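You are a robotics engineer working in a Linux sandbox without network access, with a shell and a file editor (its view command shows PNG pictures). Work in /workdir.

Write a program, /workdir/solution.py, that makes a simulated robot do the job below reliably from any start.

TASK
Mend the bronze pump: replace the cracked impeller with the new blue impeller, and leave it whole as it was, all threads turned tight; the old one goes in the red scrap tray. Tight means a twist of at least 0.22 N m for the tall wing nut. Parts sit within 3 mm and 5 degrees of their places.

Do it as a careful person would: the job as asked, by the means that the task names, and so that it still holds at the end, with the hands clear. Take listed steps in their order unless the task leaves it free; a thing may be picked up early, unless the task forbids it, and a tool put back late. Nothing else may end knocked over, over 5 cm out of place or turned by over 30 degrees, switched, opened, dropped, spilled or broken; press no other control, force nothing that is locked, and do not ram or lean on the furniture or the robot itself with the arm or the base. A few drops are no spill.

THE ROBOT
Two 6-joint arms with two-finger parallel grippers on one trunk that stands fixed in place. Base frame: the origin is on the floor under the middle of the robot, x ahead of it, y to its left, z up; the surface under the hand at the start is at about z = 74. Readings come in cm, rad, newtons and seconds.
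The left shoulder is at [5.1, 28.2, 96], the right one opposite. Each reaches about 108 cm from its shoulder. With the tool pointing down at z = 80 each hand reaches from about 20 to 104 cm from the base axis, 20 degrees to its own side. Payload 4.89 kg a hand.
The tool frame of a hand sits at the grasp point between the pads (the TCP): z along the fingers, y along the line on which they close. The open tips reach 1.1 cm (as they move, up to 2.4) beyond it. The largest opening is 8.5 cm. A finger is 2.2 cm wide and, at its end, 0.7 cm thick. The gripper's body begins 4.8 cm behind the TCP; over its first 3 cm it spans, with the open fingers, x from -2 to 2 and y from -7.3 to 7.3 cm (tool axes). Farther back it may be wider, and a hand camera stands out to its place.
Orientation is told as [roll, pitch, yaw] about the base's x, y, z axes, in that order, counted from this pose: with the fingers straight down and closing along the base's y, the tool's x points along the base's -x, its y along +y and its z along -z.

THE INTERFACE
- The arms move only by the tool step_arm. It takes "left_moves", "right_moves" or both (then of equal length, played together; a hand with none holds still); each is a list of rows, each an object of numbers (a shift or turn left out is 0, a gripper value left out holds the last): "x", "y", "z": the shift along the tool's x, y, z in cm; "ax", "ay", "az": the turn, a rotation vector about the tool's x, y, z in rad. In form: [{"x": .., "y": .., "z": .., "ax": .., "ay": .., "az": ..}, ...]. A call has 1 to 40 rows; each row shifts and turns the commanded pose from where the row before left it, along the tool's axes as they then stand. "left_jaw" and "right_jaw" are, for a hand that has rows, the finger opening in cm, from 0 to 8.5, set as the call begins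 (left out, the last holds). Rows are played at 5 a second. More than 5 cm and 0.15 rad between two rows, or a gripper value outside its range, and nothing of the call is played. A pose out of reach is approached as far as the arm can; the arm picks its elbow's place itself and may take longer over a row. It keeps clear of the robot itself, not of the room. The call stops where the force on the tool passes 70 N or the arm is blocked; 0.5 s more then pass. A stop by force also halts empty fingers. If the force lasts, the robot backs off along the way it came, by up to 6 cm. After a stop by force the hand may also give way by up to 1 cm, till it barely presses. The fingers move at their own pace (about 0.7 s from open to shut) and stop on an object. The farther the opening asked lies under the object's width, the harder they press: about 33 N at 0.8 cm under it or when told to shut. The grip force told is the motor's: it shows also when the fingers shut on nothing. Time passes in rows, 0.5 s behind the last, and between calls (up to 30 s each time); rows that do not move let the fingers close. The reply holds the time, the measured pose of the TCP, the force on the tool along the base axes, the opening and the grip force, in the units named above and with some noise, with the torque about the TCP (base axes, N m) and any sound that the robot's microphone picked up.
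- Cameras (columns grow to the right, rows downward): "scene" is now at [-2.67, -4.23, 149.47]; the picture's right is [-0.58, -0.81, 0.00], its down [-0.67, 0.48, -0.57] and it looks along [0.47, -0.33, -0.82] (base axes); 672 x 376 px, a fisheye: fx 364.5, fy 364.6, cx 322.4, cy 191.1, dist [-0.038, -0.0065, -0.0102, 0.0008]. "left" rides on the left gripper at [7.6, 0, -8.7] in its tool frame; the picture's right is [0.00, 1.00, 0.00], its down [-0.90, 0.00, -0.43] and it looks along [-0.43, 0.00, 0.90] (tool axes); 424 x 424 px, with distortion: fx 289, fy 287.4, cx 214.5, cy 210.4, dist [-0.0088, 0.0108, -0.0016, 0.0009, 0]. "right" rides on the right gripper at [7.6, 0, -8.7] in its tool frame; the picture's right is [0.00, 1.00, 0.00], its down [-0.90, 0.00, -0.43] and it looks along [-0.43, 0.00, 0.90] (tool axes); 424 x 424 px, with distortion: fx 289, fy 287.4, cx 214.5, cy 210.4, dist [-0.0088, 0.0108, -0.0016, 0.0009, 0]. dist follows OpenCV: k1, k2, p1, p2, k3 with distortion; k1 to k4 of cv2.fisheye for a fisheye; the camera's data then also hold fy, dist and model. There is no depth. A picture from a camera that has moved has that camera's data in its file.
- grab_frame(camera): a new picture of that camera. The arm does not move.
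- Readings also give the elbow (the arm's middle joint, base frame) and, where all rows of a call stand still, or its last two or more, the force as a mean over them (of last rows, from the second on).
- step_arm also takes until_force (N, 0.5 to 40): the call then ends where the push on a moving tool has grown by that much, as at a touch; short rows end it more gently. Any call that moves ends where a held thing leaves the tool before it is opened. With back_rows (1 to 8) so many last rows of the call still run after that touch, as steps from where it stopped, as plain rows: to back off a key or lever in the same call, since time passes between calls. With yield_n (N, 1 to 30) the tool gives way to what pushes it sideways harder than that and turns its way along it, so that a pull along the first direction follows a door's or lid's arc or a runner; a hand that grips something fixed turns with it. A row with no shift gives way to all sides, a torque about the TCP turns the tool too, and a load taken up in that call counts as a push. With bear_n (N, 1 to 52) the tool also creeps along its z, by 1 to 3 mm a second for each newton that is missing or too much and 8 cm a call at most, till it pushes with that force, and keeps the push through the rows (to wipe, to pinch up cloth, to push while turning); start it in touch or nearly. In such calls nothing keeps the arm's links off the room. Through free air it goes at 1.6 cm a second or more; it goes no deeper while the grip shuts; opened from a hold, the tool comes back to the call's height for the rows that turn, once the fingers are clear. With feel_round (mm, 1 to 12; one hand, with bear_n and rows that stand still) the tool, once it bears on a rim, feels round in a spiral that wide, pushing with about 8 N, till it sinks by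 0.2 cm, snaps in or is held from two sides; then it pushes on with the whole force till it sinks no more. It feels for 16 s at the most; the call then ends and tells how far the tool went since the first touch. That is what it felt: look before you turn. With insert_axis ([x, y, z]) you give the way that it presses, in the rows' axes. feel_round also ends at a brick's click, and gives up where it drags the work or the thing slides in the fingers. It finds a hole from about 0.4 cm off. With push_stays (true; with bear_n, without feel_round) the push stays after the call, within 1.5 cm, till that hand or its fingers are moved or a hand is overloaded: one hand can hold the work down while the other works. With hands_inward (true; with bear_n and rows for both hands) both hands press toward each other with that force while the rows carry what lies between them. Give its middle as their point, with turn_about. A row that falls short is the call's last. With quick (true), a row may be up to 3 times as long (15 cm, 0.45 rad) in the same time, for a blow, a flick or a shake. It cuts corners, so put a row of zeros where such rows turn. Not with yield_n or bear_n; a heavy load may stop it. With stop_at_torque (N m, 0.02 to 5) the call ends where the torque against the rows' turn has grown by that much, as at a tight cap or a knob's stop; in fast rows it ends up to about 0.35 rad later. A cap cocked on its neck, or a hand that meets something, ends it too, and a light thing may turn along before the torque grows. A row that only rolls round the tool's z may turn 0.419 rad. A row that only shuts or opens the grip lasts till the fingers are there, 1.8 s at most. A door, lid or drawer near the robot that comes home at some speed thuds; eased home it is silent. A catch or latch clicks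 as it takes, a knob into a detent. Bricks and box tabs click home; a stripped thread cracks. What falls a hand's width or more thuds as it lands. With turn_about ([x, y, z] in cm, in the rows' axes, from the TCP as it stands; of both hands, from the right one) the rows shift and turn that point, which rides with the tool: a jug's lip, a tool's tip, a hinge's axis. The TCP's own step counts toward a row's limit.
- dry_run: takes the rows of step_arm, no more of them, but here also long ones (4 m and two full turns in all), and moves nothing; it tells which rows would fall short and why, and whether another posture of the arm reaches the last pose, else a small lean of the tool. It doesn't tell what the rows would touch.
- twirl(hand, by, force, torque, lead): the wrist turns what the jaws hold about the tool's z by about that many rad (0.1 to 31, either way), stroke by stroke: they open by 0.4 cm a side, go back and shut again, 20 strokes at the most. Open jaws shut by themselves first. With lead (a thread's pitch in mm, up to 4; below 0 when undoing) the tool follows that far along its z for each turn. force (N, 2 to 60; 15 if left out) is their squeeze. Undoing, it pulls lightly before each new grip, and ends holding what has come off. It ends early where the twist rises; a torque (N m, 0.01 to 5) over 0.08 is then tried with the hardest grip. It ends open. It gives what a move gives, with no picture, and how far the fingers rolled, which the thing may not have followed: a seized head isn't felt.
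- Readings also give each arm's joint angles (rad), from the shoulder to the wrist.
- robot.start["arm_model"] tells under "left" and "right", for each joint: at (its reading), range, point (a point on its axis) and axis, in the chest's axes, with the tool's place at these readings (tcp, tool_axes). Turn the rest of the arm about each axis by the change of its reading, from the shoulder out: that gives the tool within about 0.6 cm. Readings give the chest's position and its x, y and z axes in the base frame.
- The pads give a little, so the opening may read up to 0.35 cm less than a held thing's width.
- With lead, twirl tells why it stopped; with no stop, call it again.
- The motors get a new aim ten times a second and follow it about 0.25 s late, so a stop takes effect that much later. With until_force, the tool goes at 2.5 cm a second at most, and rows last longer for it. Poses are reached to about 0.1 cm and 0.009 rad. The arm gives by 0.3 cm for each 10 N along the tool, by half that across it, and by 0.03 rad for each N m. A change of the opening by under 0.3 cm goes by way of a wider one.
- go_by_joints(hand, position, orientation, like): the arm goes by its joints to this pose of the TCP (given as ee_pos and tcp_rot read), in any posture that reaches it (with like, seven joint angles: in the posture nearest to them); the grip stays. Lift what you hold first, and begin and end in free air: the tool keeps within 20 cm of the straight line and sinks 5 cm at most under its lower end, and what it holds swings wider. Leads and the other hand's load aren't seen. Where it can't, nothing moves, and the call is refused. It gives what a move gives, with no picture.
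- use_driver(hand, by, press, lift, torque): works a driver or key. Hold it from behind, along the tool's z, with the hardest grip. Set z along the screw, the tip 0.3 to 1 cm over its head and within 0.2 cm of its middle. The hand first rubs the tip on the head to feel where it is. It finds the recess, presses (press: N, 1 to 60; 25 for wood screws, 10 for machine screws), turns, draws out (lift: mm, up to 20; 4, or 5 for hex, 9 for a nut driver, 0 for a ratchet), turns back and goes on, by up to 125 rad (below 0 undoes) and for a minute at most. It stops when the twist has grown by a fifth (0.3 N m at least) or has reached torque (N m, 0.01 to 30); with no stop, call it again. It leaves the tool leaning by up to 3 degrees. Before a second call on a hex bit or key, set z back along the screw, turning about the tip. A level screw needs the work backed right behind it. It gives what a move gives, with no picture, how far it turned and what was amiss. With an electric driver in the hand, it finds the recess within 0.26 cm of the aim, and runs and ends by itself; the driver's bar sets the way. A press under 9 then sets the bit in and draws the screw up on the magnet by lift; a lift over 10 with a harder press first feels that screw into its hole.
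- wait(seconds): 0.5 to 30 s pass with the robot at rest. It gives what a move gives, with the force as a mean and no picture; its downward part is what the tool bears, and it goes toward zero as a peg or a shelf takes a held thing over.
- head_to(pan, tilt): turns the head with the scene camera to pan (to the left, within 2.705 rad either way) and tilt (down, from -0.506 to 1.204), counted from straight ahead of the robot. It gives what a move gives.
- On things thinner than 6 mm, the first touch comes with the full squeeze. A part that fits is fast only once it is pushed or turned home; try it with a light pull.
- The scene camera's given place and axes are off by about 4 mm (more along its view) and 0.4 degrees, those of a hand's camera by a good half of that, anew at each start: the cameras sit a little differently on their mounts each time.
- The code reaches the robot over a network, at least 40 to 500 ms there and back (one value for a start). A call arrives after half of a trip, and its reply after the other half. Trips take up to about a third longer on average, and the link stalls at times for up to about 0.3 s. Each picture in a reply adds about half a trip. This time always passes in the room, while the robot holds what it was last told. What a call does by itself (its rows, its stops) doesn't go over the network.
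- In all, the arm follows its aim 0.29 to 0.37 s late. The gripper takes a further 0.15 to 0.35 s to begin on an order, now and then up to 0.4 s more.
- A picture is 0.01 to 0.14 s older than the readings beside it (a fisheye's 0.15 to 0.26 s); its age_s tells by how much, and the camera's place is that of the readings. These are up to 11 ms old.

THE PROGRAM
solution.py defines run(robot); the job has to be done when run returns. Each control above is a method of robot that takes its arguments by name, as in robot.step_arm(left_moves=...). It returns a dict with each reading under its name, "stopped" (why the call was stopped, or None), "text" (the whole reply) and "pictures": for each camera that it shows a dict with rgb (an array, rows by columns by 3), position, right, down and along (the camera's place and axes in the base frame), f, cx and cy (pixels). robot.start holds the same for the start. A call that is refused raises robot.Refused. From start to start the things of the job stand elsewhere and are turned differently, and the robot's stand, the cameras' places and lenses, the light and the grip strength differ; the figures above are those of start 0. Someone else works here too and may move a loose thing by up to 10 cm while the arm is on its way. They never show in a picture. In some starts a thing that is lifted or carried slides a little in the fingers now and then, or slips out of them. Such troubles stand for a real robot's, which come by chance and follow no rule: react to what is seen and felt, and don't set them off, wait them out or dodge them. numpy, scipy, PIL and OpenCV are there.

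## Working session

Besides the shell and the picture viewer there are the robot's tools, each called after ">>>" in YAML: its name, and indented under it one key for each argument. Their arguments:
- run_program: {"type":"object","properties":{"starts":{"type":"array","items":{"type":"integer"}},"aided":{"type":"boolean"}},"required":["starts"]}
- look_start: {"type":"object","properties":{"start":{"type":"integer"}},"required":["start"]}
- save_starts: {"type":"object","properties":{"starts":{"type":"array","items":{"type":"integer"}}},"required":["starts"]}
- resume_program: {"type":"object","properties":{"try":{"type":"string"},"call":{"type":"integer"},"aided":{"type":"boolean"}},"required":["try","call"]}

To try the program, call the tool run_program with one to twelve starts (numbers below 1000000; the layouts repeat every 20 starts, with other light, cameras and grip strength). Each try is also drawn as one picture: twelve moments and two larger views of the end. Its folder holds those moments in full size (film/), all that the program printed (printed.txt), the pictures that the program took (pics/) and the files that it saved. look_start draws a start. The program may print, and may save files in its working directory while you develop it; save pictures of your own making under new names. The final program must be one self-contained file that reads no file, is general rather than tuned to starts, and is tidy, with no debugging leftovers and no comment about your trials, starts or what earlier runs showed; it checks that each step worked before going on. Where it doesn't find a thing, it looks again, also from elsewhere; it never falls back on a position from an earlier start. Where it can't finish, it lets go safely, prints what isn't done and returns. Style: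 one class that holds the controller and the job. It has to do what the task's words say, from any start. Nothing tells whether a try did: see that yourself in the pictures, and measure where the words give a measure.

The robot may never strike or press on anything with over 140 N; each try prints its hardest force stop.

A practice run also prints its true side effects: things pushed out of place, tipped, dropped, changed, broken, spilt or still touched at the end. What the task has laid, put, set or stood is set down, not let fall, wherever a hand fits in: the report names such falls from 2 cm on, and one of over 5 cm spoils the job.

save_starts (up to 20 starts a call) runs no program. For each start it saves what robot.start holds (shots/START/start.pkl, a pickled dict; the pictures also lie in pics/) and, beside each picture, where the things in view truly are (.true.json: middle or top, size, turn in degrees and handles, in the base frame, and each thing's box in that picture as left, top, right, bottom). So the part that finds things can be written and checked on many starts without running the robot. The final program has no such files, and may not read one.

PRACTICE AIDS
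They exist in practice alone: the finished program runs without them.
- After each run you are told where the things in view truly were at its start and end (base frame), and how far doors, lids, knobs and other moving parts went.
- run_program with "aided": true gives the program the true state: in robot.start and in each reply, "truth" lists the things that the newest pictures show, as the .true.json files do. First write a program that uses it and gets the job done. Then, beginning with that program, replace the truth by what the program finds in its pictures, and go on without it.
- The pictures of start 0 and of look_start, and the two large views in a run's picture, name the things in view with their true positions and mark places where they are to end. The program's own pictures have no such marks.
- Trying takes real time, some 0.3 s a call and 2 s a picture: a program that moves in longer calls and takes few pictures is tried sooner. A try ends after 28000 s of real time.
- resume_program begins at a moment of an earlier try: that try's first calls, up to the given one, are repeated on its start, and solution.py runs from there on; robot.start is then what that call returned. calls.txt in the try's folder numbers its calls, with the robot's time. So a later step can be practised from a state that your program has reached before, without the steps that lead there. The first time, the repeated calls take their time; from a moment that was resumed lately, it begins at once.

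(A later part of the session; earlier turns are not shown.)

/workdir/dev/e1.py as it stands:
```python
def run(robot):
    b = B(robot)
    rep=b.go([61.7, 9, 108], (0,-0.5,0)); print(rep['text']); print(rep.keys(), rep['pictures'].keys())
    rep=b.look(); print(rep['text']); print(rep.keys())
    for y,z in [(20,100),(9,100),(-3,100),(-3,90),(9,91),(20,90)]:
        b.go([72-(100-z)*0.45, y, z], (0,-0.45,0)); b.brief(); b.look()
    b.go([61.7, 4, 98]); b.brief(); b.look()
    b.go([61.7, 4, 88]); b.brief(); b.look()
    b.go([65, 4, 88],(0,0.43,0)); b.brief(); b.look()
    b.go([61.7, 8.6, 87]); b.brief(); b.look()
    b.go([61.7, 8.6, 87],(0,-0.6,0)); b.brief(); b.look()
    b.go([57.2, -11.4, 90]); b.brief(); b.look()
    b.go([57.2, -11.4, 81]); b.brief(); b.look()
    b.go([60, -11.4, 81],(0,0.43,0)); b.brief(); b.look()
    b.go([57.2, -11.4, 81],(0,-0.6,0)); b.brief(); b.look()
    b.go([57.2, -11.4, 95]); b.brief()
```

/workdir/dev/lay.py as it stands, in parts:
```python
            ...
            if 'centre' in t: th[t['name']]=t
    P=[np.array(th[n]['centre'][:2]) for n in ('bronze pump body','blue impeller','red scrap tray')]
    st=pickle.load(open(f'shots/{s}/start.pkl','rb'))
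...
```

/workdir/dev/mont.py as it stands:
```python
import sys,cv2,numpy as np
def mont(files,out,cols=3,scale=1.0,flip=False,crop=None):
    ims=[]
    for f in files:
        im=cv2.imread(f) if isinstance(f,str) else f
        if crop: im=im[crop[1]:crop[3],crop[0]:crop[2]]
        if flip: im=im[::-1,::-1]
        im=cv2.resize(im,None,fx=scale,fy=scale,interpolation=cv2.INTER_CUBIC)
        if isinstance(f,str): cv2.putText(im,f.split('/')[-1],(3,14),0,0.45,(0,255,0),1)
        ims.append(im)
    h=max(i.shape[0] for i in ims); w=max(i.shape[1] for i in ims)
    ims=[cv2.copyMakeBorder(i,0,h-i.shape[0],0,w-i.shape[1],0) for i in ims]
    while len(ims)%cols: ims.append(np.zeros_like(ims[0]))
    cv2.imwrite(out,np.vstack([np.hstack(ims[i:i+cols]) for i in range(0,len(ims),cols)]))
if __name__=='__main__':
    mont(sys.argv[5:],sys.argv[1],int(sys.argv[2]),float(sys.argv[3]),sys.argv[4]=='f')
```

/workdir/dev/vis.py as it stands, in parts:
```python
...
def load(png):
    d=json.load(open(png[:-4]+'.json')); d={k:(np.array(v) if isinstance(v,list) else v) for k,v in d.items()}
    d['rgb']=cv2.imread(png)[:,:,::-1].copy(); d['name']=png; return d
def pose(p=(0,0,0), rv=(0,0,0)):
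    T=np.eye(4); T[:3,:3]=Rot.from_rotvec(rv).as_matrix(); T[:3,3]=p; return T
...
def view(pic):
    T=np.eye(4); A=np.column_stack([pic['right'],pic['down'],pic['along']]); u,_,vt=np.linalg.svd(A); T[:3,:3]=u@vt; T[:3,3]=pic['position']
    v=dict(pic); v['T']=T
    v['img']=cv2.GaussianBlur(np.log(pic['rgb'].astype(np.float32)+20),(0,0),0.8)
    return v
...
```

View /workdir/pics/m1.png

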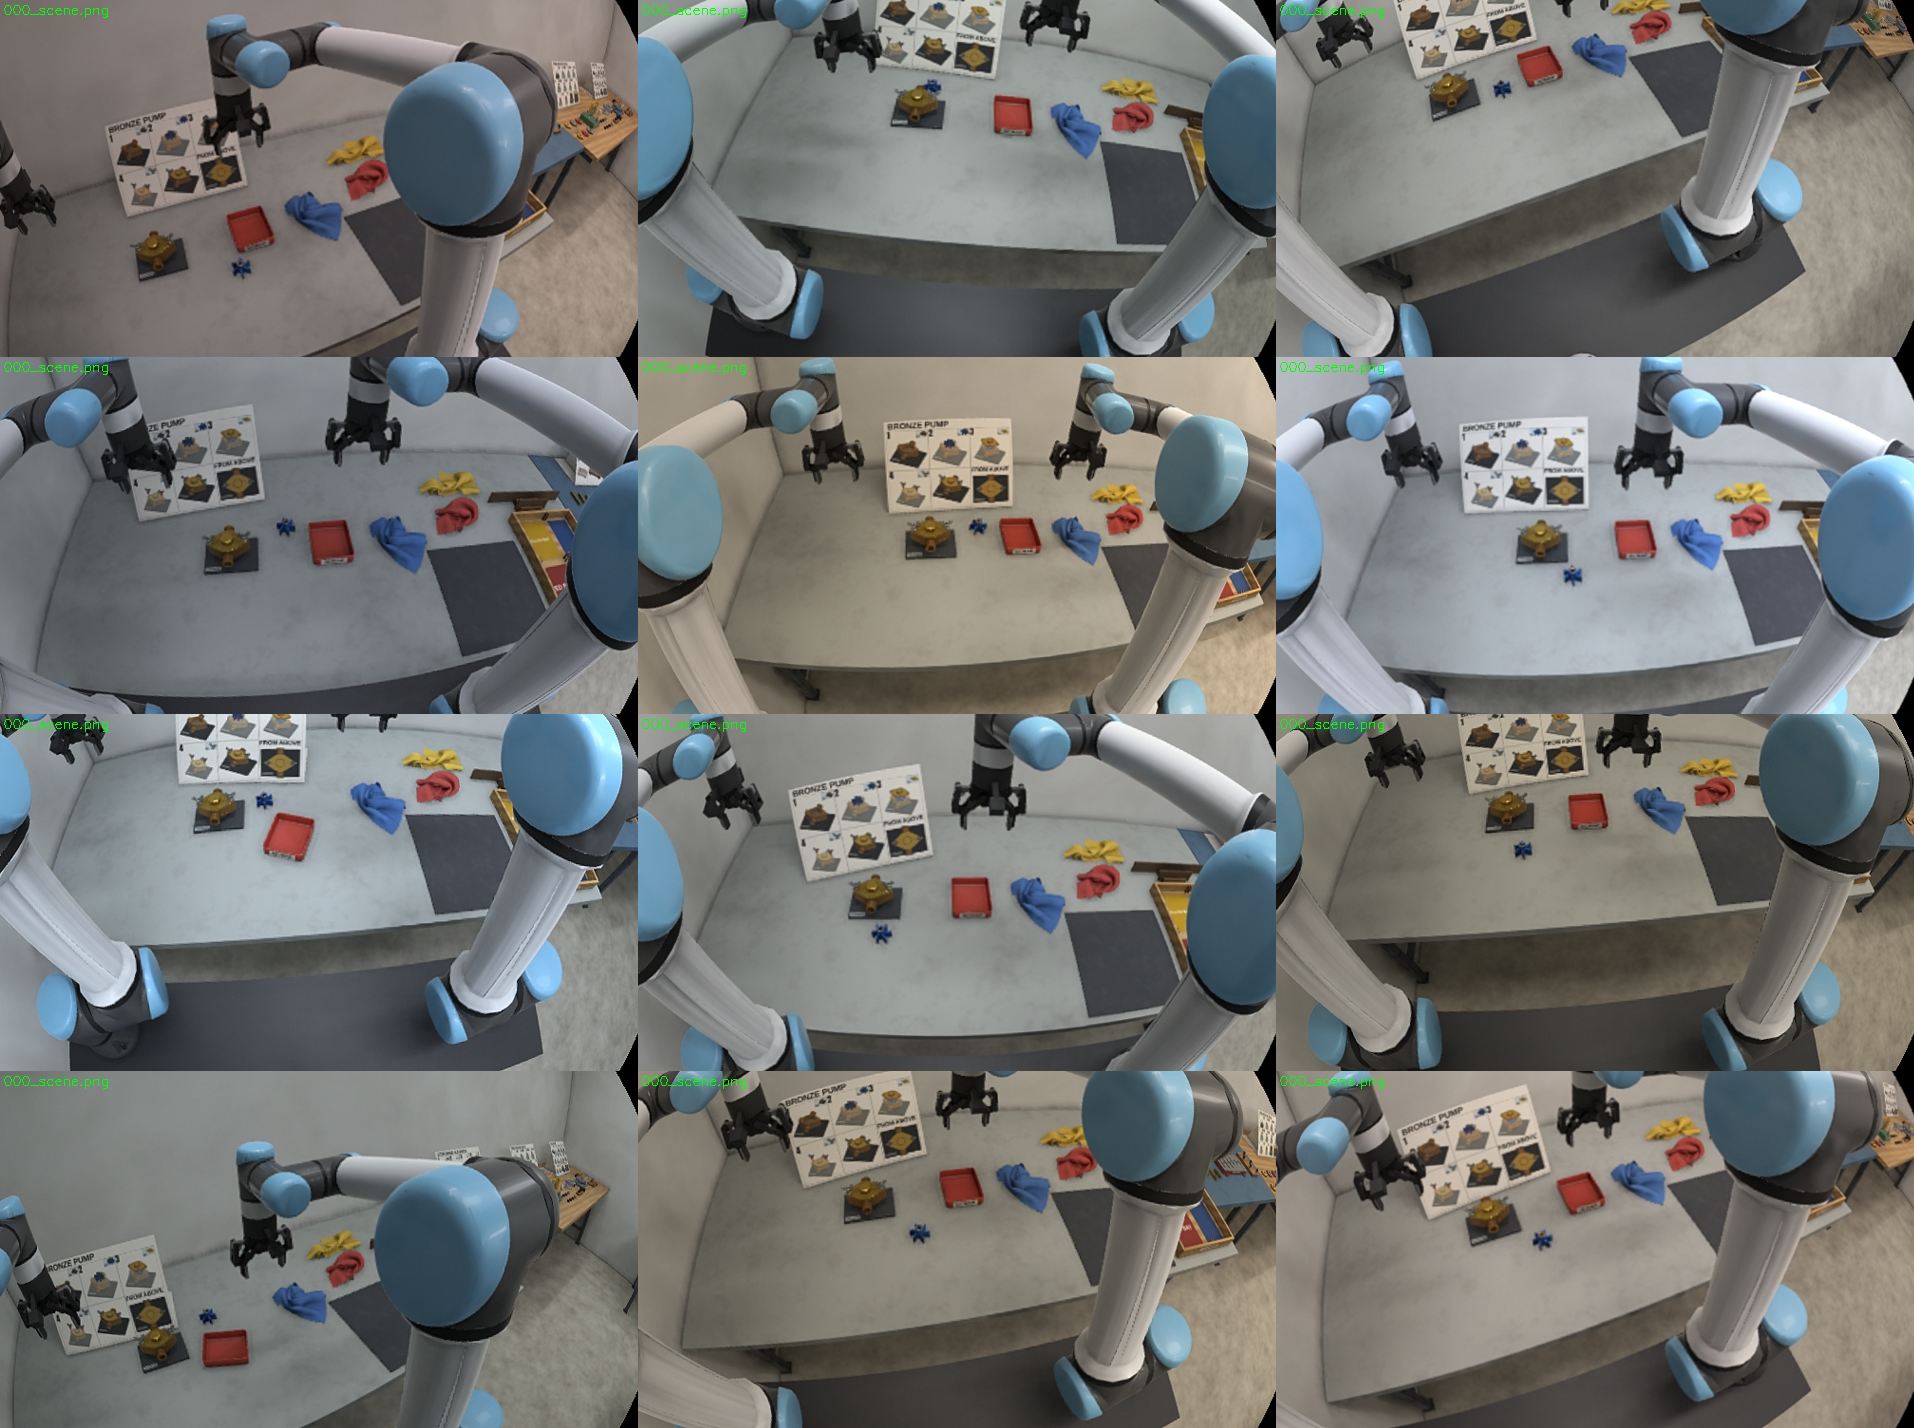

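```bash
mkdir -p /workdir/src && cd /workdir && cat > src/a_geom.py <<'EOF'
"""Mend the bronze pump: swap its cracked impeller for the new one and close it up tight.

Things are found by fitting the edges of simple solid models to the pictures.
Lengths are in cm and angles in rad. A "frame" is a 4 x 4 matrix; a "pose" of the
hand is [x, y, z, roll, pitch, yaw], as the robot reads it.
"""
from types import SimpleNamespace

import cv2
import numpy as np
from numpy.linalg import inv, norm
from scipy.optimize import least_squares
from scipy.spatial import ConvexHull
from scipy.spatial.transform import Rotation

PI = np.pi
FINGERS_DOWN = np.diag([-1.0, 1.0, -1.0])
UP = np.array([0, 0, 1.0, 0, 0, 0])
X, Y, Z, ROLL, PITCH, YAW = range(6)
ON_LEVEL, UPRIGHT, FREE = (X, Y, YAW), (X, Y, Z, YAW), tuple(range(6))

TABLE_HEIGHT = 74.0     # the first guess; it is measured along with the hand camera's mount
SAFE_HEIGHT = 30.0      # of the TCP over the table: above all that stands there
REACH = 88.0            # from an arm's first axis, with the fingers down

STUD_OFFSET, STUD_TOP = 4.6, 8.1
IMPELLER_SEAT, COVER_SEAT, NUT_SEAT = 4.2, 6.6, 7.1
TRAY_FLOOR = 0.4
THREAD_PITCH = 0.1
TIGHT, TIGHTEN_TO = 0.22, 0.36      # N m


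def frame(position=(0, 0, 0), turn=(0, 0, 0)):
    result = np.eye(4)
    result[:3, :3] = Rotation.from_rotvec(turn).as_matrix()
    result[:3, 3] = position
    return result


def carry(by, points):
    return points @ by[:3, :3].T + by[:3, 3]


def hand_frame(pose):
    result = frame(pose[:3])
    result[:3, :3] = Rotation.from_euler("xyz", pose[3:]).as_matrix() @ FINGERS_DOWN
    return result


def hand_pose(of):
    return np.r_[of[:3, 3], Rotation.from_matrix(of[:3, :3] @ FINGERS_DOWN).as_euler("xyz")]


def nudged(of, step, pivot=(0, 0, 0)):
    """A frame shifted by step[:3] and turned by step[3:] about its own point `pivot`."""
    point = carry(of, np.asarray(pivot, float))
    return frame(point + step[:3], step[3:]) @ frame(-point) @ of


def yaw_of(of):
    return np.arctan2(of[1, 0], of[0, 0])


def tilt_of(of):
    return np.arccos(np.clip(of[2, 2], -1, 1))


def wrap(angle, period):
    return (angle + period / 2) % period - period / 2


def ring(radius, z, x=0.0, y=0.0, sides=32, phase=0.0):
    angles = phase + np.arange(sides) * 2 * PI / sides
    return np.column_stack([x + radius * np.cos(angles), y + radius * np.sin(angles), np.full(sides, z)])


def prism(outline, bottom, top):
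    return np.array([[*point[:2], z] for point in outline for z in (bottom, top)], float)


def cylinder(radius, bottom, top, x=0.0, y=0.0, sides=32):
    return prism(ring(radius, 0, x, y, sides), bottom, top)


def rectangle(half_x, half_y, corner=0.0):
    quarters = zip((1, -1, -1, 1), (1, 1, -1, -1), range(0, 16, 4))
    return np.vstack([ring(corner, 0, a * (half_x - corner), b * (half_y - corner), 16, k * PI / 8)[:5 if corner else 1]
                      for a, b, k in quarters])


def faces_of(solid):
    return np.unique(ConvexHull(solid).equations.round(5), axis=0)


def distance_to(solids, points):
    """How far points lie outside convex solids, given by their faces (negative inside)."""
    return np.min([(points @ faces[:, :3].T + faces[:, 3]).max(-1) for faces in solids], axis=0)


def hidden_by(solids, points, eye):
    hidden = np.zeros(len(points), bool)
    for faces in solids:
        slope = (eye - points) @ faces[:, :3].T
        slope[slope == 0] = 1e-9
        cross = -(points @ faces[:, :3].T + faces[:, 3] + 0.02) / slope
        hidden |= np.where(slope < 0, cross, 0).max(1).clip(0) < np.where(slope > 0, cross, 1).min(1)
    return hidden


def model(solids, marks=(), spacing=0.15):
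    """A union of convex solids, with closed lines marked on top faces.

    Each row of `edges` holds a point, the edge's direction there and the normals of its two faces.
    """
    def sampled(a, b, *normals):
        count = max(1, round(norm(b - a) / spacing))
        return np.array([np.r_[a + (b - a) * (i + 0.5) / count, (b - a) / norm(b - a), normals[0], normals[1]]
                         for i in range(count)])

    faces = [faces_of(solid) for solid in solids]
    edges = []
    for index, solid in enumerate(solids):
        hull = ConvexHull(solid)
        normals = hull.equations[:, :3]
        own = np.vstack([sampled(*solid[np.delete(hull.simplices[i], k)], normals[i], normals[j])
                         for i, others in enumerate(hull.neighbors) for k, j in enumerate(others)
                         if j > i and normals[i] @ normals[j] < 0.9999])
        others = faces[:index] + faces[index + 1:]
        for a, b in ((6, 9), (9, 6)) if others else ():
            own = own[distance_to(others, own[:, :3] + 0.06 * own[:, a:a + 3] - 0.03 * own[:, b:b + 3]) > 0]
        edges.append(own)
    edges += [sampled(a, b, (0, 0, 1), (0, 0, 1)) for line in marks for a, b in zip(line, np.roll(line, 1, 0))]
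    edges, corners = np.vstack(edges), np.vstack(solids)
    bend = (edges[:, 6:9] * edges[:, 9:12]).sum(1)
    middle = (corners.min(0) + corners.max(0)) / 2
    return SimpleNamespace(faces=faces, edges=edges, crisp=(bend < 0.7) | (bend > 0.9999), middle=middle,
                           corners=corners[ConvexHull(corners).vertices], radius=norm(corners - middle, axis=1).max())


def flange_outline():
    return np.vstack([ring(3.6, 0, sides=64), ring(1.0, 0, STUD_OFFSET), ring(1.0, 0, -STUD_OFFSET)])


def pump_model():
    pipes = [cylinder(1.2, -5.4, 5.4), cylinder(1.4, 5.37, 6.0), cylinder(1.4, -6.0, -5.37)]
    return model([prism(rectangle(7.5, 5.5), 0, 0.8), cylinder(2.9, 0.8, 3.4), prism(flange_outline(), 3.4, COVER_SEAT)]
                 + [pipe[:, [0, 2, 1]] + [0, 0, 5.0] for pipe in pipes]
                 + [cylinder(0.29, COVER_SEAT, 8.0, x, sides=12) for x in (STUD_OFFSET, -STUD_OFFSET)],
                 [ring(2.86, COVER_SEAT, sides=64)], spacing=0.25)


def cover_model():
    return model([prism(flange_outline(), 0, 0.5), cylinder(1.4, 0.5, 1.2), cylinder(1.65, 1.2, 1.72)],
                 [ring(0.37, 0.5, x, sides=12) for x in (STUD_OFFSET, -STUD_OFFSET)])


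def nut_model():
    outline = [(0.5, 1.12), (1.19, 1.32), (1.79, 2.04), (1.7, 2.82), (0.92, 2.83), (0.44, 1.62)]
    wing = prism(outline, -0.18, 0.18)[:, [0, 2, 1]]
    return model([cylinder(0.8, 0, 0.32, sides=24), cylinder(0.6, 0.32, 1.58, sides=24), wing, wing * [-1, 1, 1]],
                 [ring(0.34, 1.58, sides=12)], spacing=0.1)


def impeller_model():
    vane = [prism([(0.9, -0.18), (1.8, -0.08), (1.71, 0.28), (0.9, 0.18)], 0, 2.35),
            prism([(1.8, -0.08), (2.53, 0.28), (2.37, 0.6), (1.71, 0.28)], 0, 2.35),
            cylinder(0.26, 0, 2.35, 2.44, 0.44, sides=10)]
    vanes = [carry(frame(turn=(0, 0, k * PI / 3)), solid) for k in range(6) for solid in vane]
    return model([cylinder(1.1, 0, 3.6)] + vanes, [ring(0.8, 3.6), ring(0.62, 3.6, sides=6, phase=PI / 2)])


def tray_model():
    walls = [prism(rectangle(0.15, 5.6) + [side * 5.35, 0, 0], 0, 3.2) for side in (1, -1)]
    walls += [prism(rectangle(4.6, 0.15) + [0, side * 6.35, 0], 0, 3.2) for side in (1, -1)]
    outline = rectangle(5.5, 6.5, corner=1.0)
    tray = model([prism(outline, 0, 3.2)], spacing=0.3)
    tray.faces = [faces_of(solid) for solid in walls + [prism(outline, 0, TRAY_FLOOR)]]
    return tray


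def finger_reach(opening):
    """How far the finger tips reach beyond the TCP."""
    return np.interp(opening, (2.0, 2.8, 3.6, 5.0, 7.0, 8.5), (2.41, 2.37, 2.28, 2.09, 1.62, 1.07))


def hand_solids(opening):
    """Fingers, their links, the gripper's body and the camera, in the tool's axes."""
    tip, pad = finger_reach(opening), opening / 2
    finger = [(pad, tip), (pad + 0.75, tip), (pad + 1.4, tip - 2.0), (pad + 1.5, tip - 3.8), (pad, tip - 3.8)]
    link = [(pad, tip - 3.8), (pad + 1.6, tip - 3.6), (pad + 3.2, tip - 5.2), (pad / 2 + 5.2, -7.8), (0, -7.8),
            (0, -4.8)]
    side = [prism(finger, -1.1, 1.1)[:, [2, 0, 1]], prism(link, -1.9, 1.9)[:, [2, 0, 1]]]
    return side + [solid * [1, -1, 1] for solid in side] + [cylinder(4.6, -20, -7.8, sides=8),
                                                            prism(rectangle(2.4, 2.4) + [7.6, 0, 0], -12, -7.4)]
EOF
cat > src/b_see.py <<'EOF'


class PumpMender:
    """The arm's controller, the eyes and the job."""

    def __init__(self, robot):
        self.robot = robot
        self.state = robot.start
        self.table = TABLE_HEIGHT
        self.hand = None
        self.mounts = {}            # for each hand camera that has been calibrated: where it truly sits
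        self.held = None            # the part in the fingers
        self.hold = None            # its frame in the tool's axes
        self.overview = None
        impeller, nut = impeller_model(), nut_model()
        hub = dict(height=4.9, width=2.15, open=3.6, shut=0.5, round=True)
        wings = dict(height=3.9, width=3.55, open=4.8, shut=2.7, round=False)
        knob = dict(height=3.05, width=3.27, open=4.6, shut=1.8, round=True)
        self.pump = self.thing("pump", pump_model(), "brass", PI)
        self.tray = self.thing("scrap tray", tray_model(), "red", PI)
        self.cover = self.thing("cover", cover_model(), "brass", PI, knob, (0, 0, COVER_SEAT), (PI,))
        self.old, self.new = (self.thing(name, impeller, colour, PI / 3, hub, (0, 0, IMPELLER_SEAT), (PI / 2, 2.5, PI))
                              for name, colour in (("old impeller", "black"), ("new impeller", "blue")))
        self.nuts = [self.thing(name, nut, None, PI, wings, (x, 0, NUT_SEAT), (1.8,))
                     for name, x in (("first wing nut", STUD_OFFSET), ("second wing nut", -STUD_OFFSET))]
        self.parts = [self.cover, self.old, self.new] + self.nuts
        self.things = [self.pump, self.tray] + self.parts
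        for part in self.parts:
            part.fitted = part is not self.new

    @staticmethod
    def thing(name, shape, colour, period, grip=None, seat=(0, 0, 0), lying=()):
        """`period`: the turn after which it looks the same; `lying`: tilts at which it can rest when fallen.

        `frame` is where it is believed to be; a `fitted` part sits at `seat` in the pump's frame.
        """
        return SimpleNamespace(name=name, shape=shape, colour=colour, period=period, lying=lying, seat=frame(seat),
                               grip=grip and SimpleNamespace(**grip), frame=None, fitted=False)

    # ---------------------------------------------------------------- seeing

    def view_of(self, picture, camera):
        """A picture made ready for fitting."""
        left, _, right = np.linalg.svd(np.column_stack([picture[axis] for axis in ("right", "down", "along")]))
        told = frame(picture["position"])
        told[:3, :3] = left @ right
        rgb = np.asarray(picture["rgb"], np.float32)
        view = SimpleNamespace(lens=picture, told=told, frame=told @ self.mounts.get(camera, np.eye(4)), fields={},
                               size=np.array(rgb.shape[1::-1]), log=cv2.GaussianBlur(np.log(rgb + 20), (0, 0), 0.8),
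                               tool=np.eye(4), fingers=[])
        if camera != "scene":
            view.tool = hand_frame(self.pose())
            view.fingers = [faces_of(solid) for solid in hand_solids(self.opening())[:4]]
        grey = rgb[(rgb.min(2) > 0.65 * rgb.max(2)) & (rgb.min(2) > 50)]
        white = np.median(grey, axis=0) if len(grey) else np.full(3, 128.0)
        red, green, blue = cv2.split(cv2.GaussianBlur(rgb / white.astype(np.float32), (0, 0), 0.8))
        view.colours = {"blue": (blue > 1.5 * red + 0.03) & (blue > 1.15 * green),
                        "red": (red > 1.6 * green + 0.05) & (red > 1.5 * blue) & (green < 1.5 * blue + 0.05),
                        "brass": (red > 1.5 * blue + 0.05) & (green > 1.3 * blue) & (red > green),
                        "black": np.maximum(red, blue) < 0.42}
        return view

    def look(self, camera=None):
        camera = camera or self.hand
        return self.view_of(self.robot.grab_frame(camera=camera)["pictures"][camera], camera)

    @staticmethod
    def pixels(view, points):
        """Where points, given in the camera's axes, show in the picture."""
        lens, k = view.lens, view.lens["dist"]
        depth = np.maximum(points[..., 2], 1e-3)
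        x, y = points[..., 0] / depth, points[..., 1] / depth
        square = x * x + y * y + 1e-12
        if lens["model"] == "fisheye":
            angle = np.arctan(np.sqrt(square))
            scale = angle * np.polyval([*k[3::-1], 1], angle * angle) / np.sqrt(square)
            x, y = x * scale, y * scale
        else:
            square = np.minimum(square, 2)
            scale = 1 + square * (k[0] + square * (k[1] + square * k[4])) + 2 * (k[2] * y + k[3] * x)
            x, y = x * scale + k[3] * square, y * scale + k[2] * square
        return np.stack([lens["f"] * x + lens["cx"], lens["fy"] * y + lens["cy"]], -1)

    def frame_of(self, thing):
        if thing is self.held:
            return hand_frame(self.pose()) @ self.hold
        if thing.fitted:
            return None if self.pump.frame is None else self.pump.frame @ thing.seat
        return thing.frame

    def edges_seen(self, view, thing, at, limit=2000):
        """The edges that a thing shows when at this frame: points and directions, and what share of them is in view."""
        riders = [part for part in self.parts if part.fitted and thing is self.pump]
        eye, shown, total = view.frame[:3, 3], [], 0
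        for piece, offset in [(thing, np.eye(4))] + [(part, part.seat) for part in riders if part is self.cover]:
            edges = piece.shape.edges
            sight = carry(inv(at @ offset), eye) - edges[:, :3]
            one, two = (sight * edges[:, 6:9]).sum(1) > 0, (sight * edges[:, 9:12]).sum(1) > 0
            edges = edges[(one != two) | (one & piece.shape.crisp)]
            shown.append(np.hstack([carry(offset, edges[:, :3]), edges[:, 3:6] @ offset[:3, :3].T]))
        edges = np.vstack(shown)
        edges = edges[np.unique(np.linspace(0, len(edges) - 1, limit).astype(int))]
        for piece, offset in [(thing, np.eye(4))] + [(part, part.seat) for part in riders]:
            if piece is thing or piece not in (self.old, self.new) or not self.cover.fitted:
                own = carry(inv(offset), edges[:, :3])
                edges = edges[~hidden_by(piece.shape.faces, own, carry(inv(at @ offset), eye))]
        total, points = len(edges), carry(at, edges[:, :3])
        where = self.pixels(view, carry(inv(view.frame), points))
        open_to_view = ((where > 4) & (where < view.size - 5)).all(1)
        open_to_view &= ~hidden_by(view.fingers, carry(inv(view.tool), points), carry(inv(view.tool), eye))
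        for other in self.things:
            there = self.frame_of(other)
            if there is None or other is thing or any(other is part for part in riders):
                continue
            sight = (points - eye) / norm(points - eye, axis=1, keepdims=True)
            near = norm(np.cross(sight, carry(there, other.shape.middle) - eye), axis=1) < other.shape.radius
            if near.any():
                open_to_view[near] &= ~hidden_by(other.shape.faces, carry(inv(there), points[near]),
                                                 carry(inv(there), eye))
        edges = edges[open_to_view]
        return edges[:, :3], edges[:, 3:], len(edges) / max(total, 1)

    def edge_pixels(self, view, at, points, directions):
        """Where edge points show in the picture, and the edges' unit directions there."""
        to_camera = inv(view.frame) @ at
        where = self.pixels(view, carry(to_camera, points))
        along = self.pixels(view, carry(to_camera, points + 0.02 * directions)) - where
        return where, along / (norm(along, axis=1, keepdims=True) + 1e-9)

    @staticmethod
    def edge_field(view, blur):
        """For each pixel a complex number: its size tells how plain an edge is there, its angle twice the edge's."""
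        if blur not in view.fields:
            image = cv2.GaussianBlur(view.log, (0, 0), 0.3 * blur) if blur > 2 else view.log
            across, down = (cv2.Sobel(image, cv2.CV_32F, *order, scale=1 / 8) for order in ((1, 0), (0, 1)))
            xx, yy, xy = (across * across).sum(2), (down * down).sum(2), (across * down).sum(2)
            field = np.dstack([yy - xx, -2 * xy]) / (xx + yy + 0.03 ** 2)[..., None]
            field = cv2.GaussianBlur(field, (0, 0), 0.45 * blur) if blur > 1 else field
            view.fields[blur] = np.pad(field[..., 0] + 1j * field[..., 1], 1)
        return view.fields[blur]

    def agreement(self, view, where, along, blur=1):
        """How well the picture's edges bear out the given ones, from -1 to 1."""
        column, row = (np.clip(where[..., i] + 1.5, 0, view.size[i] + 1).astype(int) for i in (0, 1))
        return (self.edge_field(view, blur)[row, column] @ (along[:, 0] - 1j * along[:, 1]) ** 2).real / len(along)

    def scan(self, view, thing, starts, spread):
        """The best match among the frames `starts`, each shifted over a level grid: (score, frame)."""
        pixel = norm(carry(starts[0], thing.shape.middle) - view.frame[:3, 3]) / view.lens["f"]
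        step = max(thing.shape.radius / 16, 1.2 * pixel)
        line = step * np.arange(-round(spread / step), round(spread / step) + 1)
        shifts = np.array([(x, y, 0) for x in line for y in line])
        best = (-1, starts[0])
        for at in starts:
            points, directions, share = self.edges_seen(view, thing, at, limit=260)
            if len(points) < 20:
                continue
            _, along = self.edge_pixels(view, at, points, directions)
            moved = carry(inv(view.frame) @ at, points) + (shifts @ view.frame[:3, :3])[:, None]
            scores = self.agreement(view, self.pixels(view, moved.astype(np.float32)), along, round(step / pixel))
            score = scores.max() * min(1, share / 0.7)
            if score > best[0]:
                best = (score, frame(shifts[scores.argmax()]) @ at)
        return best

    def matches(self, view, thing, at, span):
        """For a thing's edge points, the nearest picture edge within `span` pixels: (points, pixels, normals, weights)."""
        points, directions, _ = self.edges_seen(view, thing, at)
        if len(points) == 0:
            return points, np.zeros((0, 2)), np.zeros((0, 2)), np.zeros(0)
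        where, along = self.edge_pixels(view, at, points, directions)
        across = along[:, ::-1] * [-1, 1]
        offsets = np.arange(-span - 1, span + 1.01, 0.5)
        probes = where[:, None] + offsets[:, None] * across[:, None]
        profile = sum(cv2.remap(view.log, (probes + side * along[:, None]).astype(np.float32), None, cv2.INTER_CUBIC,
                                borderMode=cv2.BORDER_REPLICATE) for side in (-1, 0, 1)) / 3
        slope = norm(profile[:, 2:] - profile[:, :-2], axis=2)
        before, here, after, offsets = slope[:, :-2], slope[:, 1:-1], slope[:, 2:], offsets[2:-2]
        merit = ((here > before) & (here >= after)) * np.sqrt(np.minimum(here, 0.4)) * np.exp(-(offsets / span) ** 2)
        peak = np.arange(len(points)), merit.argmax(1)
        before, here, after = before[peak], here[peak], after[peak]
        offset = offsets[peak[1]] + 0.25 * (before - after) / np.minimum(before - 2 * here + after, -1e-6)
        good = (merit[peak] > 0) & (here > 0.03)
        return points[good], (where + offset[:, None] * across)[good], across[good], np.minimum(here / 0.12, 1)[good]

    def refine(self, views, thing, at, freedom, spans=(5, 3, 2, 2), mount=None):
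        """Fits a thing's frame, within the given freedom, to the views. Given a camera's mount, fits that too."""
        freedom, camera_freedom = list(freedom), 0 if mount is None else 6
        for span in spans:
            found = [self.matches(view, thing, at, span) for view in views]

            def moved(steps):
                step = np.zeros(6)
                step[freedom] = steps[:len(freedom)]
                correction = np.eye(4) if mount is None else frame(steps[-6:-3], steps[-3:])
                return nudged(at, step, thing.shape.middle), correction

            def misses(steps):
                there, correction = moved(steps)
                return np.concatenate([0.5 * steps] + [
                    ((self.pixels(view, carry(inv(view.frame @ correction) @ there, points)) - where) * across).sum(1)
                    * weight for view, (points, where, across, weight) in zip(views, found)])

            fit = least_squares(misses, np.zeros(len(freedom) + camera_freedom), loss="cauchy", f_scale=span / 4,
                                x_scale="jac", max_nfev=12)
            at, correction = moved(fit.x)
            if mount is not None:
                mount[:] = mount @ correction
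                for view in views:
                    view.frame = view.told @ mount
        return at

    def quality(self, view, thing, at):
        """How sure it is that the view shows the thing at this frame, from 0 to 1."""
        points, directions, share = self.edges_seen(view, thing, at)
        if len(points) < 20:
            return 0.0
        where, along = self.edge_pixels(view, at, points, directions)
        score = self.agreement(view, where, along) * min(1, share / 0.35)
        if thing.colour:
            inside = cv2.fillConvexPoly(np.zeros(view.size[::-1], np.uint8), cv2.convexHull(where.astype(np.int32)), 1)
            score *= min(1, view.colours[thing.colour][inside > 0].mean() / 0.15)
        return score

    def resting(self, thing, x, y, level, tilts=(0,)):
        """The frames that a thing can take on a level surface, with its middle over (x, y)."""
        frames = []
        for tilt in tilts:
            period = thing.period if tilt % PI == 0 else 2 * PI
            for yaw in np.arange(0, period - 0.01, PI / 24):
                at = frame(turn=(0, 0, yaw)) @ frame(turn=(tilt, 0, 0))
                middle = carry(at, thing.shape.middle)
                frames.append(frame((x - middle[0], y - middle[1], level - carry(at, thing.shape.corners)[:, 2].min())) @ at)
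        return frames

    def likely_spots(self, view, thing, level, spacing):
        """Places on a level, best first, where the view shows a patch of the thing's size and colour."""
        line = np.arange(-120, 120, spacing)
        grid = np.array([(x, y, level + thing.shape.middle[2]) for x in line[line > 15] for y in line])
        seen = carry(inv(view.frame), grid)
        where = self.pixels(view, seen)
        keep = (seen[:, 2] > 0.4 * norm(seen, axis=1)) & ((where > 0) & (where < view.size)).all(1)
        grid, where, radii = grid[keep], where[keep], thing.shape.radius * view.lens["f"] / norm(seen[keep], axis=1)
        mask = view.colours[thing.colour] if thing.colour else np.abs(self.edge_field(view, 1))[1:-1, 1:-1]
        sums = cv2.integral(mask.astype(np.float64))

        def within(scale):
            low, high = (np.clip(where + side * scale * radii[:, None], 0, view.size).astype(int) for side in (-1, 1))
            return (sums[high[:, 1], high[:, 0]] - sums[low[:, 1], high[:, 0]] - sums[high[:, 1], low[:, 0]]
                    + sums[low[:, 1], low[:, 0]]) / (2 * radii) ** 2

        merit = within(0.7) - 0.5 * (within(1.6) - within(1.0))
        spots = []
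        for index in np.argsort(-merit)[:(merit > 0.01).sum()]:
            if all(norm(grid[index, :2] - spot) > thing.shape.radius for spot in spots):
                spots.append(grid[index, :2])
        return spots

    def search(self, view, thing, tilts=(0,), level=None, tries=6):
        """Frames at which the view may show the thing, best first: [(quality, frame)]."""
        level = self.table if level is None else level
        found = []
        for spot in self.likely_spots(view, thing, level, thing.shape.radius / 4)[:tries]:
            _, at = self.scan(view, thing, self.resting(thing, *spot, level, tilts), 1 + thing.shape.radius / 3)
            at = self.refine([view], thing, at, ON_LEVEL)
            found.append((self.quality(view, thing, at), at))
        return sorted(found, key=lambda entry: -entry[0])
EOF
cat > dev/off.py <<'EOF'
import sys,json,pickle,time,glob,os
sys.path.insert(0,'dev')
from mont import mont
src=''.join(open(f).read() for f in sorted(glob.glob('src/[a-y]_*.py')))
exec(compile(src,'sol','exec'))
def loadpic(png):
    d=json.load(open(png[:-4]+'.json')); d['rgb']=cv2.imread(png)[:,:,::-1].copy(); return d
def mk(start=None):
    m=PumpMender(SimpleNamespace(start=start or pickle.load(open('shots/0/start.pkl','rb')))); return m
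def handview(m,png,w,mount=None,hand='left'):
    pic=loadpic(png); m.hand=hand
    if mount is not None: m.mounts[hand]=mount
    A=np.column_stack([pic['right'],pic['down'],pic['along']]); C=frame(pic['position']); C[:3,:3]=A
    N=frame((7.6,0,-8.7)); N[:3,:3]=np.column_stack([[0,1,0],[-0.9005,0,-0.4347],[-0.4347,0,0.9005]])
    T=C@inv(N); p=hand_pose(T); m.pose=lambda:p; m.opening=lambda:w
    return m.view_of(pic,hand)
def draw(m,v,items,sc=3,crop=None):
    im=cv2.resize(np.asarray(v.lens['rgb'])[:,:,::-1],None,fx=sc,fy=sc,interpolation=cv2.INTER_CUBIC); al=[]
    for th,T in items:
        P,D,_=m.edges_seen(v,th,T); uv,_=m.edge_pixels(v,T,P,D); al.append(uv)
        for u in uv: cv2.circle(im,tuple(np.round(((u+.5)*sc-.5)*16).astype(int)),14,(255,0,255),-1,cv2.LINE_AA,4)
    if crop:
        c=np.clip(np.vstack(al).mean(0),crop,v.size-crop).astype(int); im=im[(c[1]-crop)*sc:(c[1]+crop)*sc,(c[0]-crop)*sc:(c[0]+crop)*sc]
    return im
EOF
cat > dev/t1.py <<'EOF'
exec(open('dev/off.py').read())
t=time.time(); m=mk(); print('init',time.time()-t)
for s in range(20):
    st=pickle.load(open(f'shots/{s}/start.pkl','rb')); v=m.view_of(st['pictures']['scene'],'scene')
    th={t['name']:t for t in json.load(open(f'shots/{s}/pics/000_scene.true.json'))['things'] if 'centre' in t}
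    out=f'{s}'
    for T,n in ((m.pump,'bronze pump body'),(m.new,'blue impeller'),(m.tray,'red scrap tray')):
        t=time.time(); r=m.search(v,T); 
        e=[norm(a[:2,3]-th[n]['centre'][:2]) for q,a in r]
        out+=f' | {n[:5]} q{r[0][0]:.2f} e{e[0]:.1f} y{np.degrees(wrap(yaw_of(r[0][1])-np.radians(th[n]["yaw"]),T.period)):.0f} next {max([q for (q,a),d in zip(r,e) if d>4]+[0]):.2f} {time.time()-t:.1f}s'
    print(out)
EOF
python3 dev/t1.py
```

```text
init 0.19057703018188477
0 | bronz q0.66 e1.2 y-0 next 0.26 1.0s | blue  q0.42 e1.2 y2 next 0.11 0.4s | red s q0.88 e0.8 y-1 next 0.55 0.6s
1 | bronz q0.69 e1.7 y0 next 0.24 1.0s | blue  q0.46 e1.4 y-1 next 0.26 0.4s | red s q0.90 e1.4 y-1 next 0.43 0.6s
2 | bronz q0.67 e0.8 y-0 next 0.28 1.0s | blue  q0.25 e0.5 y8 next 0.16 0.4s | red s q0.88 e0.7 y-2 next 0.46 0.7s
3 | bronz q0.63 e0.5 y-0 next 0.32 0.9s | blue  q0.40 e0.3 y-1 next 0.16 0.4s | red s q0.90 e0.1 y-1 next 0.49 0.6s
4 | bronz q0.34 e101.1 y-90 next 0.34 0.9s | blue  q0.40 e0.5 y-1 next 0.12 0.4s | red s q0.91 e0.8 y0 next 0.53 0.6s
5 | bronz q0.70 e0.8 y-0 next 0.31 1.0s | blue  q0.42 e0.9 y-2 next 0.15 0.4s | red s q0.89 e0.6 y-2 next 0.41 0.5s
6 | bronz q0.64 e0.7 y-0 next 0.31 0.9s | blue  q0.33 e0.5 y-1 next 0.14 0.4s | red s q0.91 e0.2 y-1 next 0.44 0.6s
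7 | bronz q0.61 e0.7 y1 next 0.41 0.9s | blue  q0.49 e0.5 y1 next 0.17 0.4s | red s q0.89 e0.6 y-1 next 0.42 0.8s
8 | bronz q0.64 e1.6 y0 next 0.24 1.2s | blue  q0.38 e1.4 y-2 next 0.24 0.4s | red s q0.88 e1.5 y-2 next 0.48 0.6s
9 | bronz q0.64 e1.2 y1 next 0.36 1.0s | blue  q0.46 e1.0 y-1 next 0.18 0.5s | red s q0.86 e1.2 y4 next 0.56 0.7s
10 | bronz q0.62 e101.2 y-86 next 0.62 1.0s | blue  q0.42 e0.4 y-0 next 0.14 0.6s | red s q0.90 e0.1 y-1 next 0.51 0.6s
11 | bronz q0.63 e0.8 y1 next 0.34 1.1s | blue  q0.35 e0.9 y-1 next 0.16 0.4s | red s q0.90 e0.6 y2 next 0.48 0.7s
12 | bronz q0.67 e1.3 y0 next 0.46 1.3s | blue  q0.44 e1.0 y-1 next 0.17 0.5s | red s q0.90 e1.3 y-0 next 0.51 0.6s
13 | bronz q0.64 e0.8 y1 next 0.30 1.0s | blue  q0.43 e0.7 y1 next 0.23 0.4s | red s q0.90 e1.0 y-0 next 0.46 0.5s
14 | bronz q0.28 e91.0 y-39 next 0.28 0.9s | blue  q0.43 e0.5 y0 next 0.20 0.4s | red s q0.90 e0.7 y-1 next 0.39 0.5s
15 | bronz q0.69 e0.6 y0 next 0.29 0.9s | blue  q0.47 e0.7 y-1 next 0.16 0.4s | red s q0.89 e0.8 y-1 next 0.41 0.5s
16 | bronz q0.65 e1.4 y0 next 0.29 0.9s | blue  q0.39 e1.0 y-1 next 0.19 0.4s | red s q0.92 e1.1 y2 next 0.47 0.5s
17 | bronz q0.63 e1.3 y-0 next 0.31 0.9s | blue  q0.45 e0.8 y-2 next 0.11 0.4s | red s q0.91 e0.8 y-1 next 0.51 0.5s
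18 | bronz q0.63 e1.0 y1 next 0.42 0.9s | blue  q0.33 e1.2 y-2 next 0.14 0.4s | red s q0.94 e1.2 y2 next 0.48 0.5s
19 | bronz q0.66 e1.1 y0 next 0.37 0.9s | blue  q0.40 e0.9 y-0 next 0.14 0.4s | red s q0.90 e0.9 y-1 next 0.43 0.5s
```

```bash
cd /workdir && ls src dev && cat > dev/t2.py <<'EOF'
exec(open('dev/off.py').read())
m=mk(); ims=[]
for s in (4,10,14):
    st=pickle.load(open(f'shots/{s}/start.pkl','rb')); v=m.view_of(st['pictures']['scene'],'scene')
    th={t['name']:t for t in json.load(open(f'shots/{s}/pics/000_scene.true.json'))['things'] if 'centre' in t}
    sp=m.likely_spots(v,m.pump,74,m.pump.shape.radius/4); print(s,th['bronze pump body']['centre'],np.round(sp[:10]).tolist())
    ims+=[np.asarray(v.lens['rgb'])[:,:,::-1].copy(), np.dstack([v.colours['blue'],v.colours['brass'],v.colours['red']]).astype(np.uint8)*255]
mont(ims,'pics/m1.png',2)
EOF
python3 dev/t2.py
```

```text
dev:
base.py
cam0.npy
cam0b.npy
e1.py
e10.py
e2.py
e3.py
e4.py
e5.py
e6.py
e7.py
e8.py
e9.py
fit1.py
fit2.py
fit3.py
lay.py
mont.py
off.py
rect.py
t1.py
vis.py

src:
a_geom.py
b_see.py
4 [66.7, 9.0, 78.0] [[62.0, -87.0], [90.0, -64.0], [80.0, -59.0], [75.0, 12.0], [70.0, -95.0], [52.0, -85.0], [60.0, -77.0], [93.0, -74.0], [65.0, 9.0], [60.0, -97.0]]
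10 [66.7, 14.0, 78.0] [[85.0, -59.0], [55.0, -82.0], [65.0, -85.0], [52.0, -72.0], [62.0, -74.0], [93.0, -67.0], [72.0, 14.0], [77.0, -52.0], [62.0, 12.0], [45.0, -80.0]]
14 [61.7, 19.0, 78.0] [[62.0, -77.0], [55.0, -69.0], [85.0, -54.0], [75.0, -49.0], [70.0, -85.0], [52.0, -80.0], [57.0, 19.0], [67.0, 22.0], [45.0, -72.0], [108.0, 52.0]]
```

View /workdir/pics/m1.png

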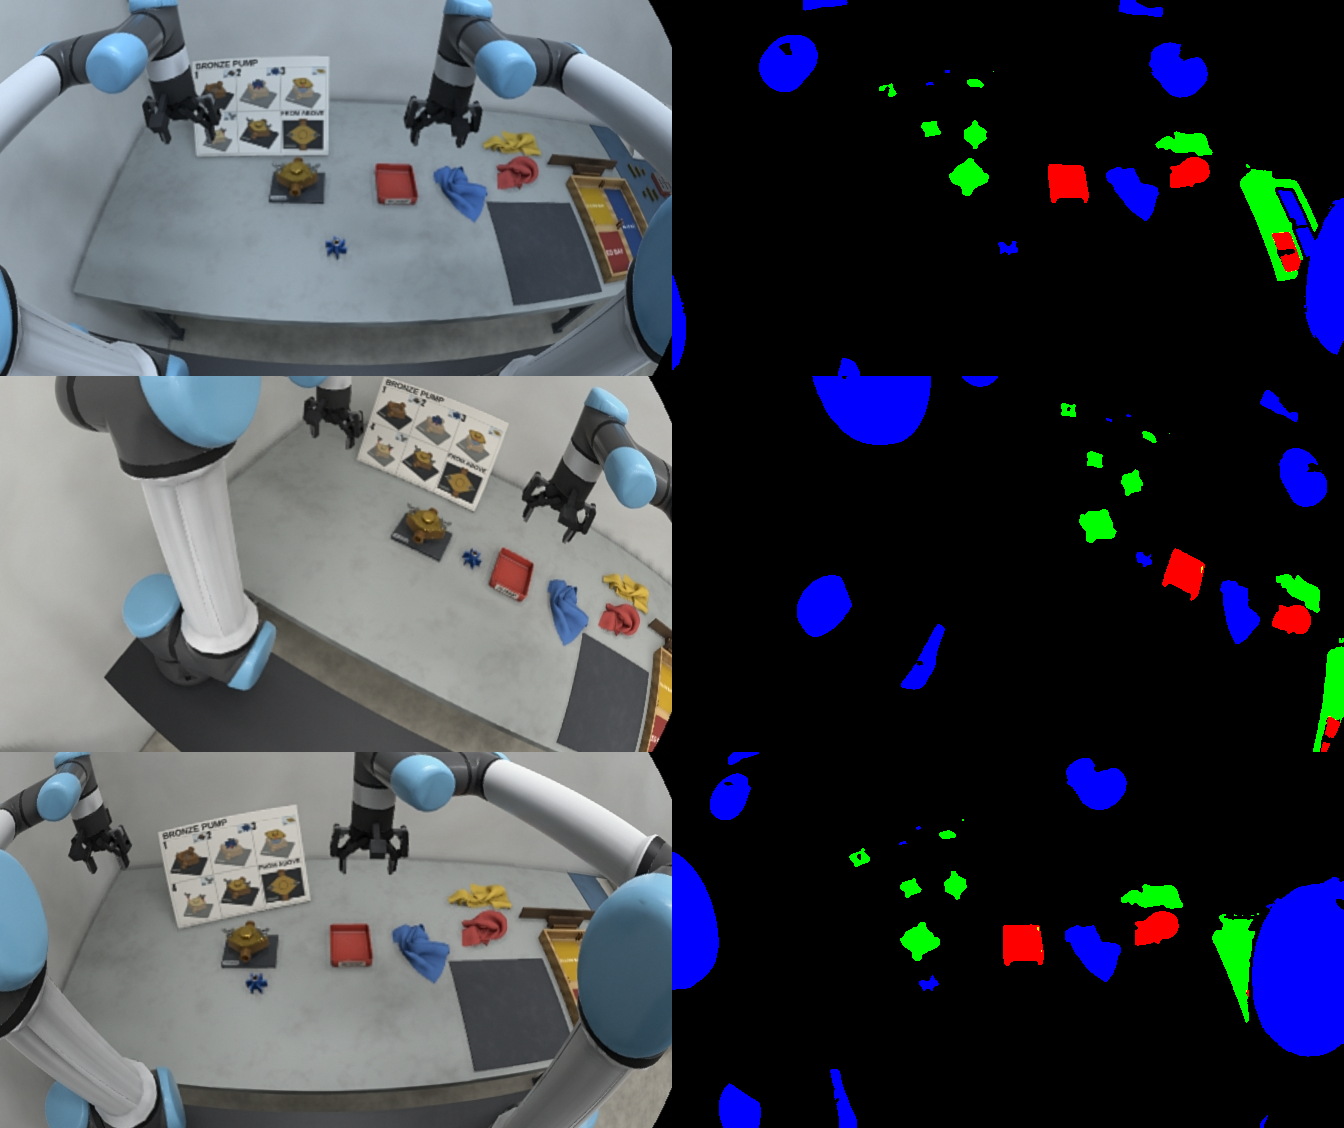

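```bash
cd /workdir && python3 - <<'EOF'
s=open('src/b_see.py').read()
s=s.replace('''                    + sums[low[:, 1], low[:, 0]]) / (2 * radii) ** 2

        merit = within(0.7) - 0.5 * (within(1.6) - within(1.0))
        spots = []
        for index in np.argsort(-merit)[:(merit > 0.01).sum()]:''','''                    + sums[low[:, 1], low[:, 0]]) / (2 * radii) ** 2

        merit = 2 * within(0.35) + within(0.7) - 0.5 * (within(1.5) - within(1.0))
        spots = []
        for index in np.argsort(-merit)[:(merit > 0.02).sum()]:''')
s=s.replace('''        grid = np.array([(x, y, level + thing.shape.middle[2]) for x in line[line > 15] for y in line])
''','''        grid = np.stack(np.meshgrid(line[line > 20], line, level + thing.shape.middle[2]), -1).reshape(-1, 3)
        grid = grid[np.minimum(*(self.stretch(grid, hand) for hand in HANDS)) < REACH + 8]
''')
s=s.replace('''    def quality(self, view, thing, at):
        """How sure it is that the view shows the thing at this frame, from 0 to 1."""''','''    def quality(self, view, thing, at, enough=0.35):
        """How sure it is that the view shows the thing at this frame, from 0 to 1; `enough` of it must be in view."""''')
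s=s.replace("min(1, share / 0.35)","min(1, share / enough)")
s=s.replace("found.append((self.quality(view, thing, at), at))","found.append((self.quality(view, thing, at, enough=0.8), at))")
s=s.replace("tries=6","tries=8")
s=s.replace('''    # ---------------------------------------------------------------- seeing
''','''    def stretch(self, points, hand=None):
        """How far an arm has to reach out to these points."""
        base = self.robot.start["arm_model"][hand or self.hand]["point"][0]
        return norm(np.asarray(points)[..., :2] - base[:2] - self.robot.start["chest position"][:2], axis=-1)

    # ---------------------------------------------------------------- seeing
''')
open('src/b_see.py','w').write(s)
s=open('src/a_geom.py').read()
s=s.replace("PI = np.pi\n",'PI = np.pi\nHANDS = ("left", "right")\n')
open('src/a_geom.py','w').write(s)
EOF
python3 dev/t1.py
```

```text
init 0.18147635459899902
0 | bronz q0.66 e1.2 y-0 next 0.42 1.6s | blue  q0.43 e1.2 y2 next 0.15 0.8s | red s q0.88 e0.8 y-1 next 0.55 1.0s
1 | bronz q0.69 e1.7 y0 next 0.35 1.5s | blue  q0.46 e1.4 y-1 next 0.19 1.3s | red s q0.90 e1.4 y-1 next 0.43 1.0s
2 | bronz q0.67 e0.8 y-0 next 0.33 1.6s | blue  q0.27 e44.9 y6 next 0.27 1.4s | red s q0.88 e0.7 y-2 next 0.46 0.9s
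3 | bronz q0.63 e0.5 y-0 next 0.39 1.8s | blue  q0.40 e0.3 y-1 next 0.16 0.6s | red s q0.90 e0.1 y-1 next 0.49 0.9s
4 | bronz q0.67 e0.7 y-0 next 0.34 1.6s | blue  q0.41 e0.5 y-1 next 0.13 0.6s | red s q0.91 e0.8 y0 next 0.53 0.8s
5 | bronz q0.70 e0.8 y-0 next 0.37 2.0s | blue  q0.41 e0.9 y-2 next 0.19 0.9s | red s q0.89 e0.6 y-2 next 0.41 1.2s
6 | bronz q0.64 e0.7 y-0 next 0.35 2.0s | blue  q0.33 e0.5 y-1 next 0.28 1.0s | red s q0.91 e0.2 y-1 next 0.44 1.2s
7 | bronz q0.61 e0.7 y1 next 0.48 1.9s | blue  q0.49 e0.5 y1 next 0.17 1.3s | red s q0.89 e0.6 y-1 next 0.55 1.2s
8 | bronz q0.64 e1.6 y0 next 0.32 2.0s | blue  q0.38 e1.4 y-2 next 0.18 1.6s | red s q0.88 e1.5 y-2 next 0.48 1.2s
9 | bronz q0.64 e1.2 y1 next 0.33 2.0s | blue  q0.18 e41.0 y-8 next 0.18 1.2s | red s q0.86 e1.2 y4 next 0.56 1.2s
10 | bronz q0.64 e0.6 y-0 next 0.40 2.0s | blue  q0.41 e0.4 y-0 next 0.25 0.8s | red s q0.90 e0.1 y-1 next 0.51 1.1s
11 | bronz q0.63 e0.8 y1 next 0.37 2.1s | blue  q0.34 e0.9 y-1 next 0.21 1.1s | red s q0.90 e0.6 y2 next 0.48 1.3s
12 | bronz q0.67 e1.3 y0 next 0.46 2.1s | blue  q0.17 e46.3 y19 next 0.17 1.0s | red s q0.90 e1.3 y-0 next 0.51 1.3s
13 | bronz q0.64 e0.8 y1 next 0.29 1.7s | blue  q0.43 e0.7 y1 next 0.23 0.7s | red s q0.90 e1.0 y-0 next 0.46 1.0s
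14 | bronz q0.65 e0.6 y1 next 0.34 1.9s | blue  q0.43 e0.5 y0 next 0.19 1.5s | red s q0.90 e0.7 y-1 next 0.39 1.1s
15 | bronz q0.69 e0.6 y0 next 0.29 1.7s | blue  q0.46 e0.7 y-1 next 0.15 1.0s | red s q0.89 e0.8 y-1 next 0.41 0.9s
16 | bronz q0.65 e1.4 y0 next 0.38 1.5s | blue  q0.39 e1.0 y-2 next 0.18 0.7s | red s q0.92 e1.1 y2 next 0.47 1.2s
17 | bronz q0.63 e1.3 y-0 next 0.33 2.1s | blue  q0.46 e0.8 y-2 next 0.11 0.9s | red s q0.91 e0.8 y-1 next 0.51 1.1s
18 | bronz q0.63 e1.0 y1 next 0.42 1.7s | blue  q0.33 e1.2 y-1 next 0.22 1.3s | red s q0.94 e1.2 y2 next 0.48 0.9s
19 | bronz q0.66 e1.1 y0 next 0.43 1.5s | blue  q0.40 e0.9 y-0 next 0.14 0.7s | red s q0.90 e0.9 y-1 next 0.47 0.8s
```

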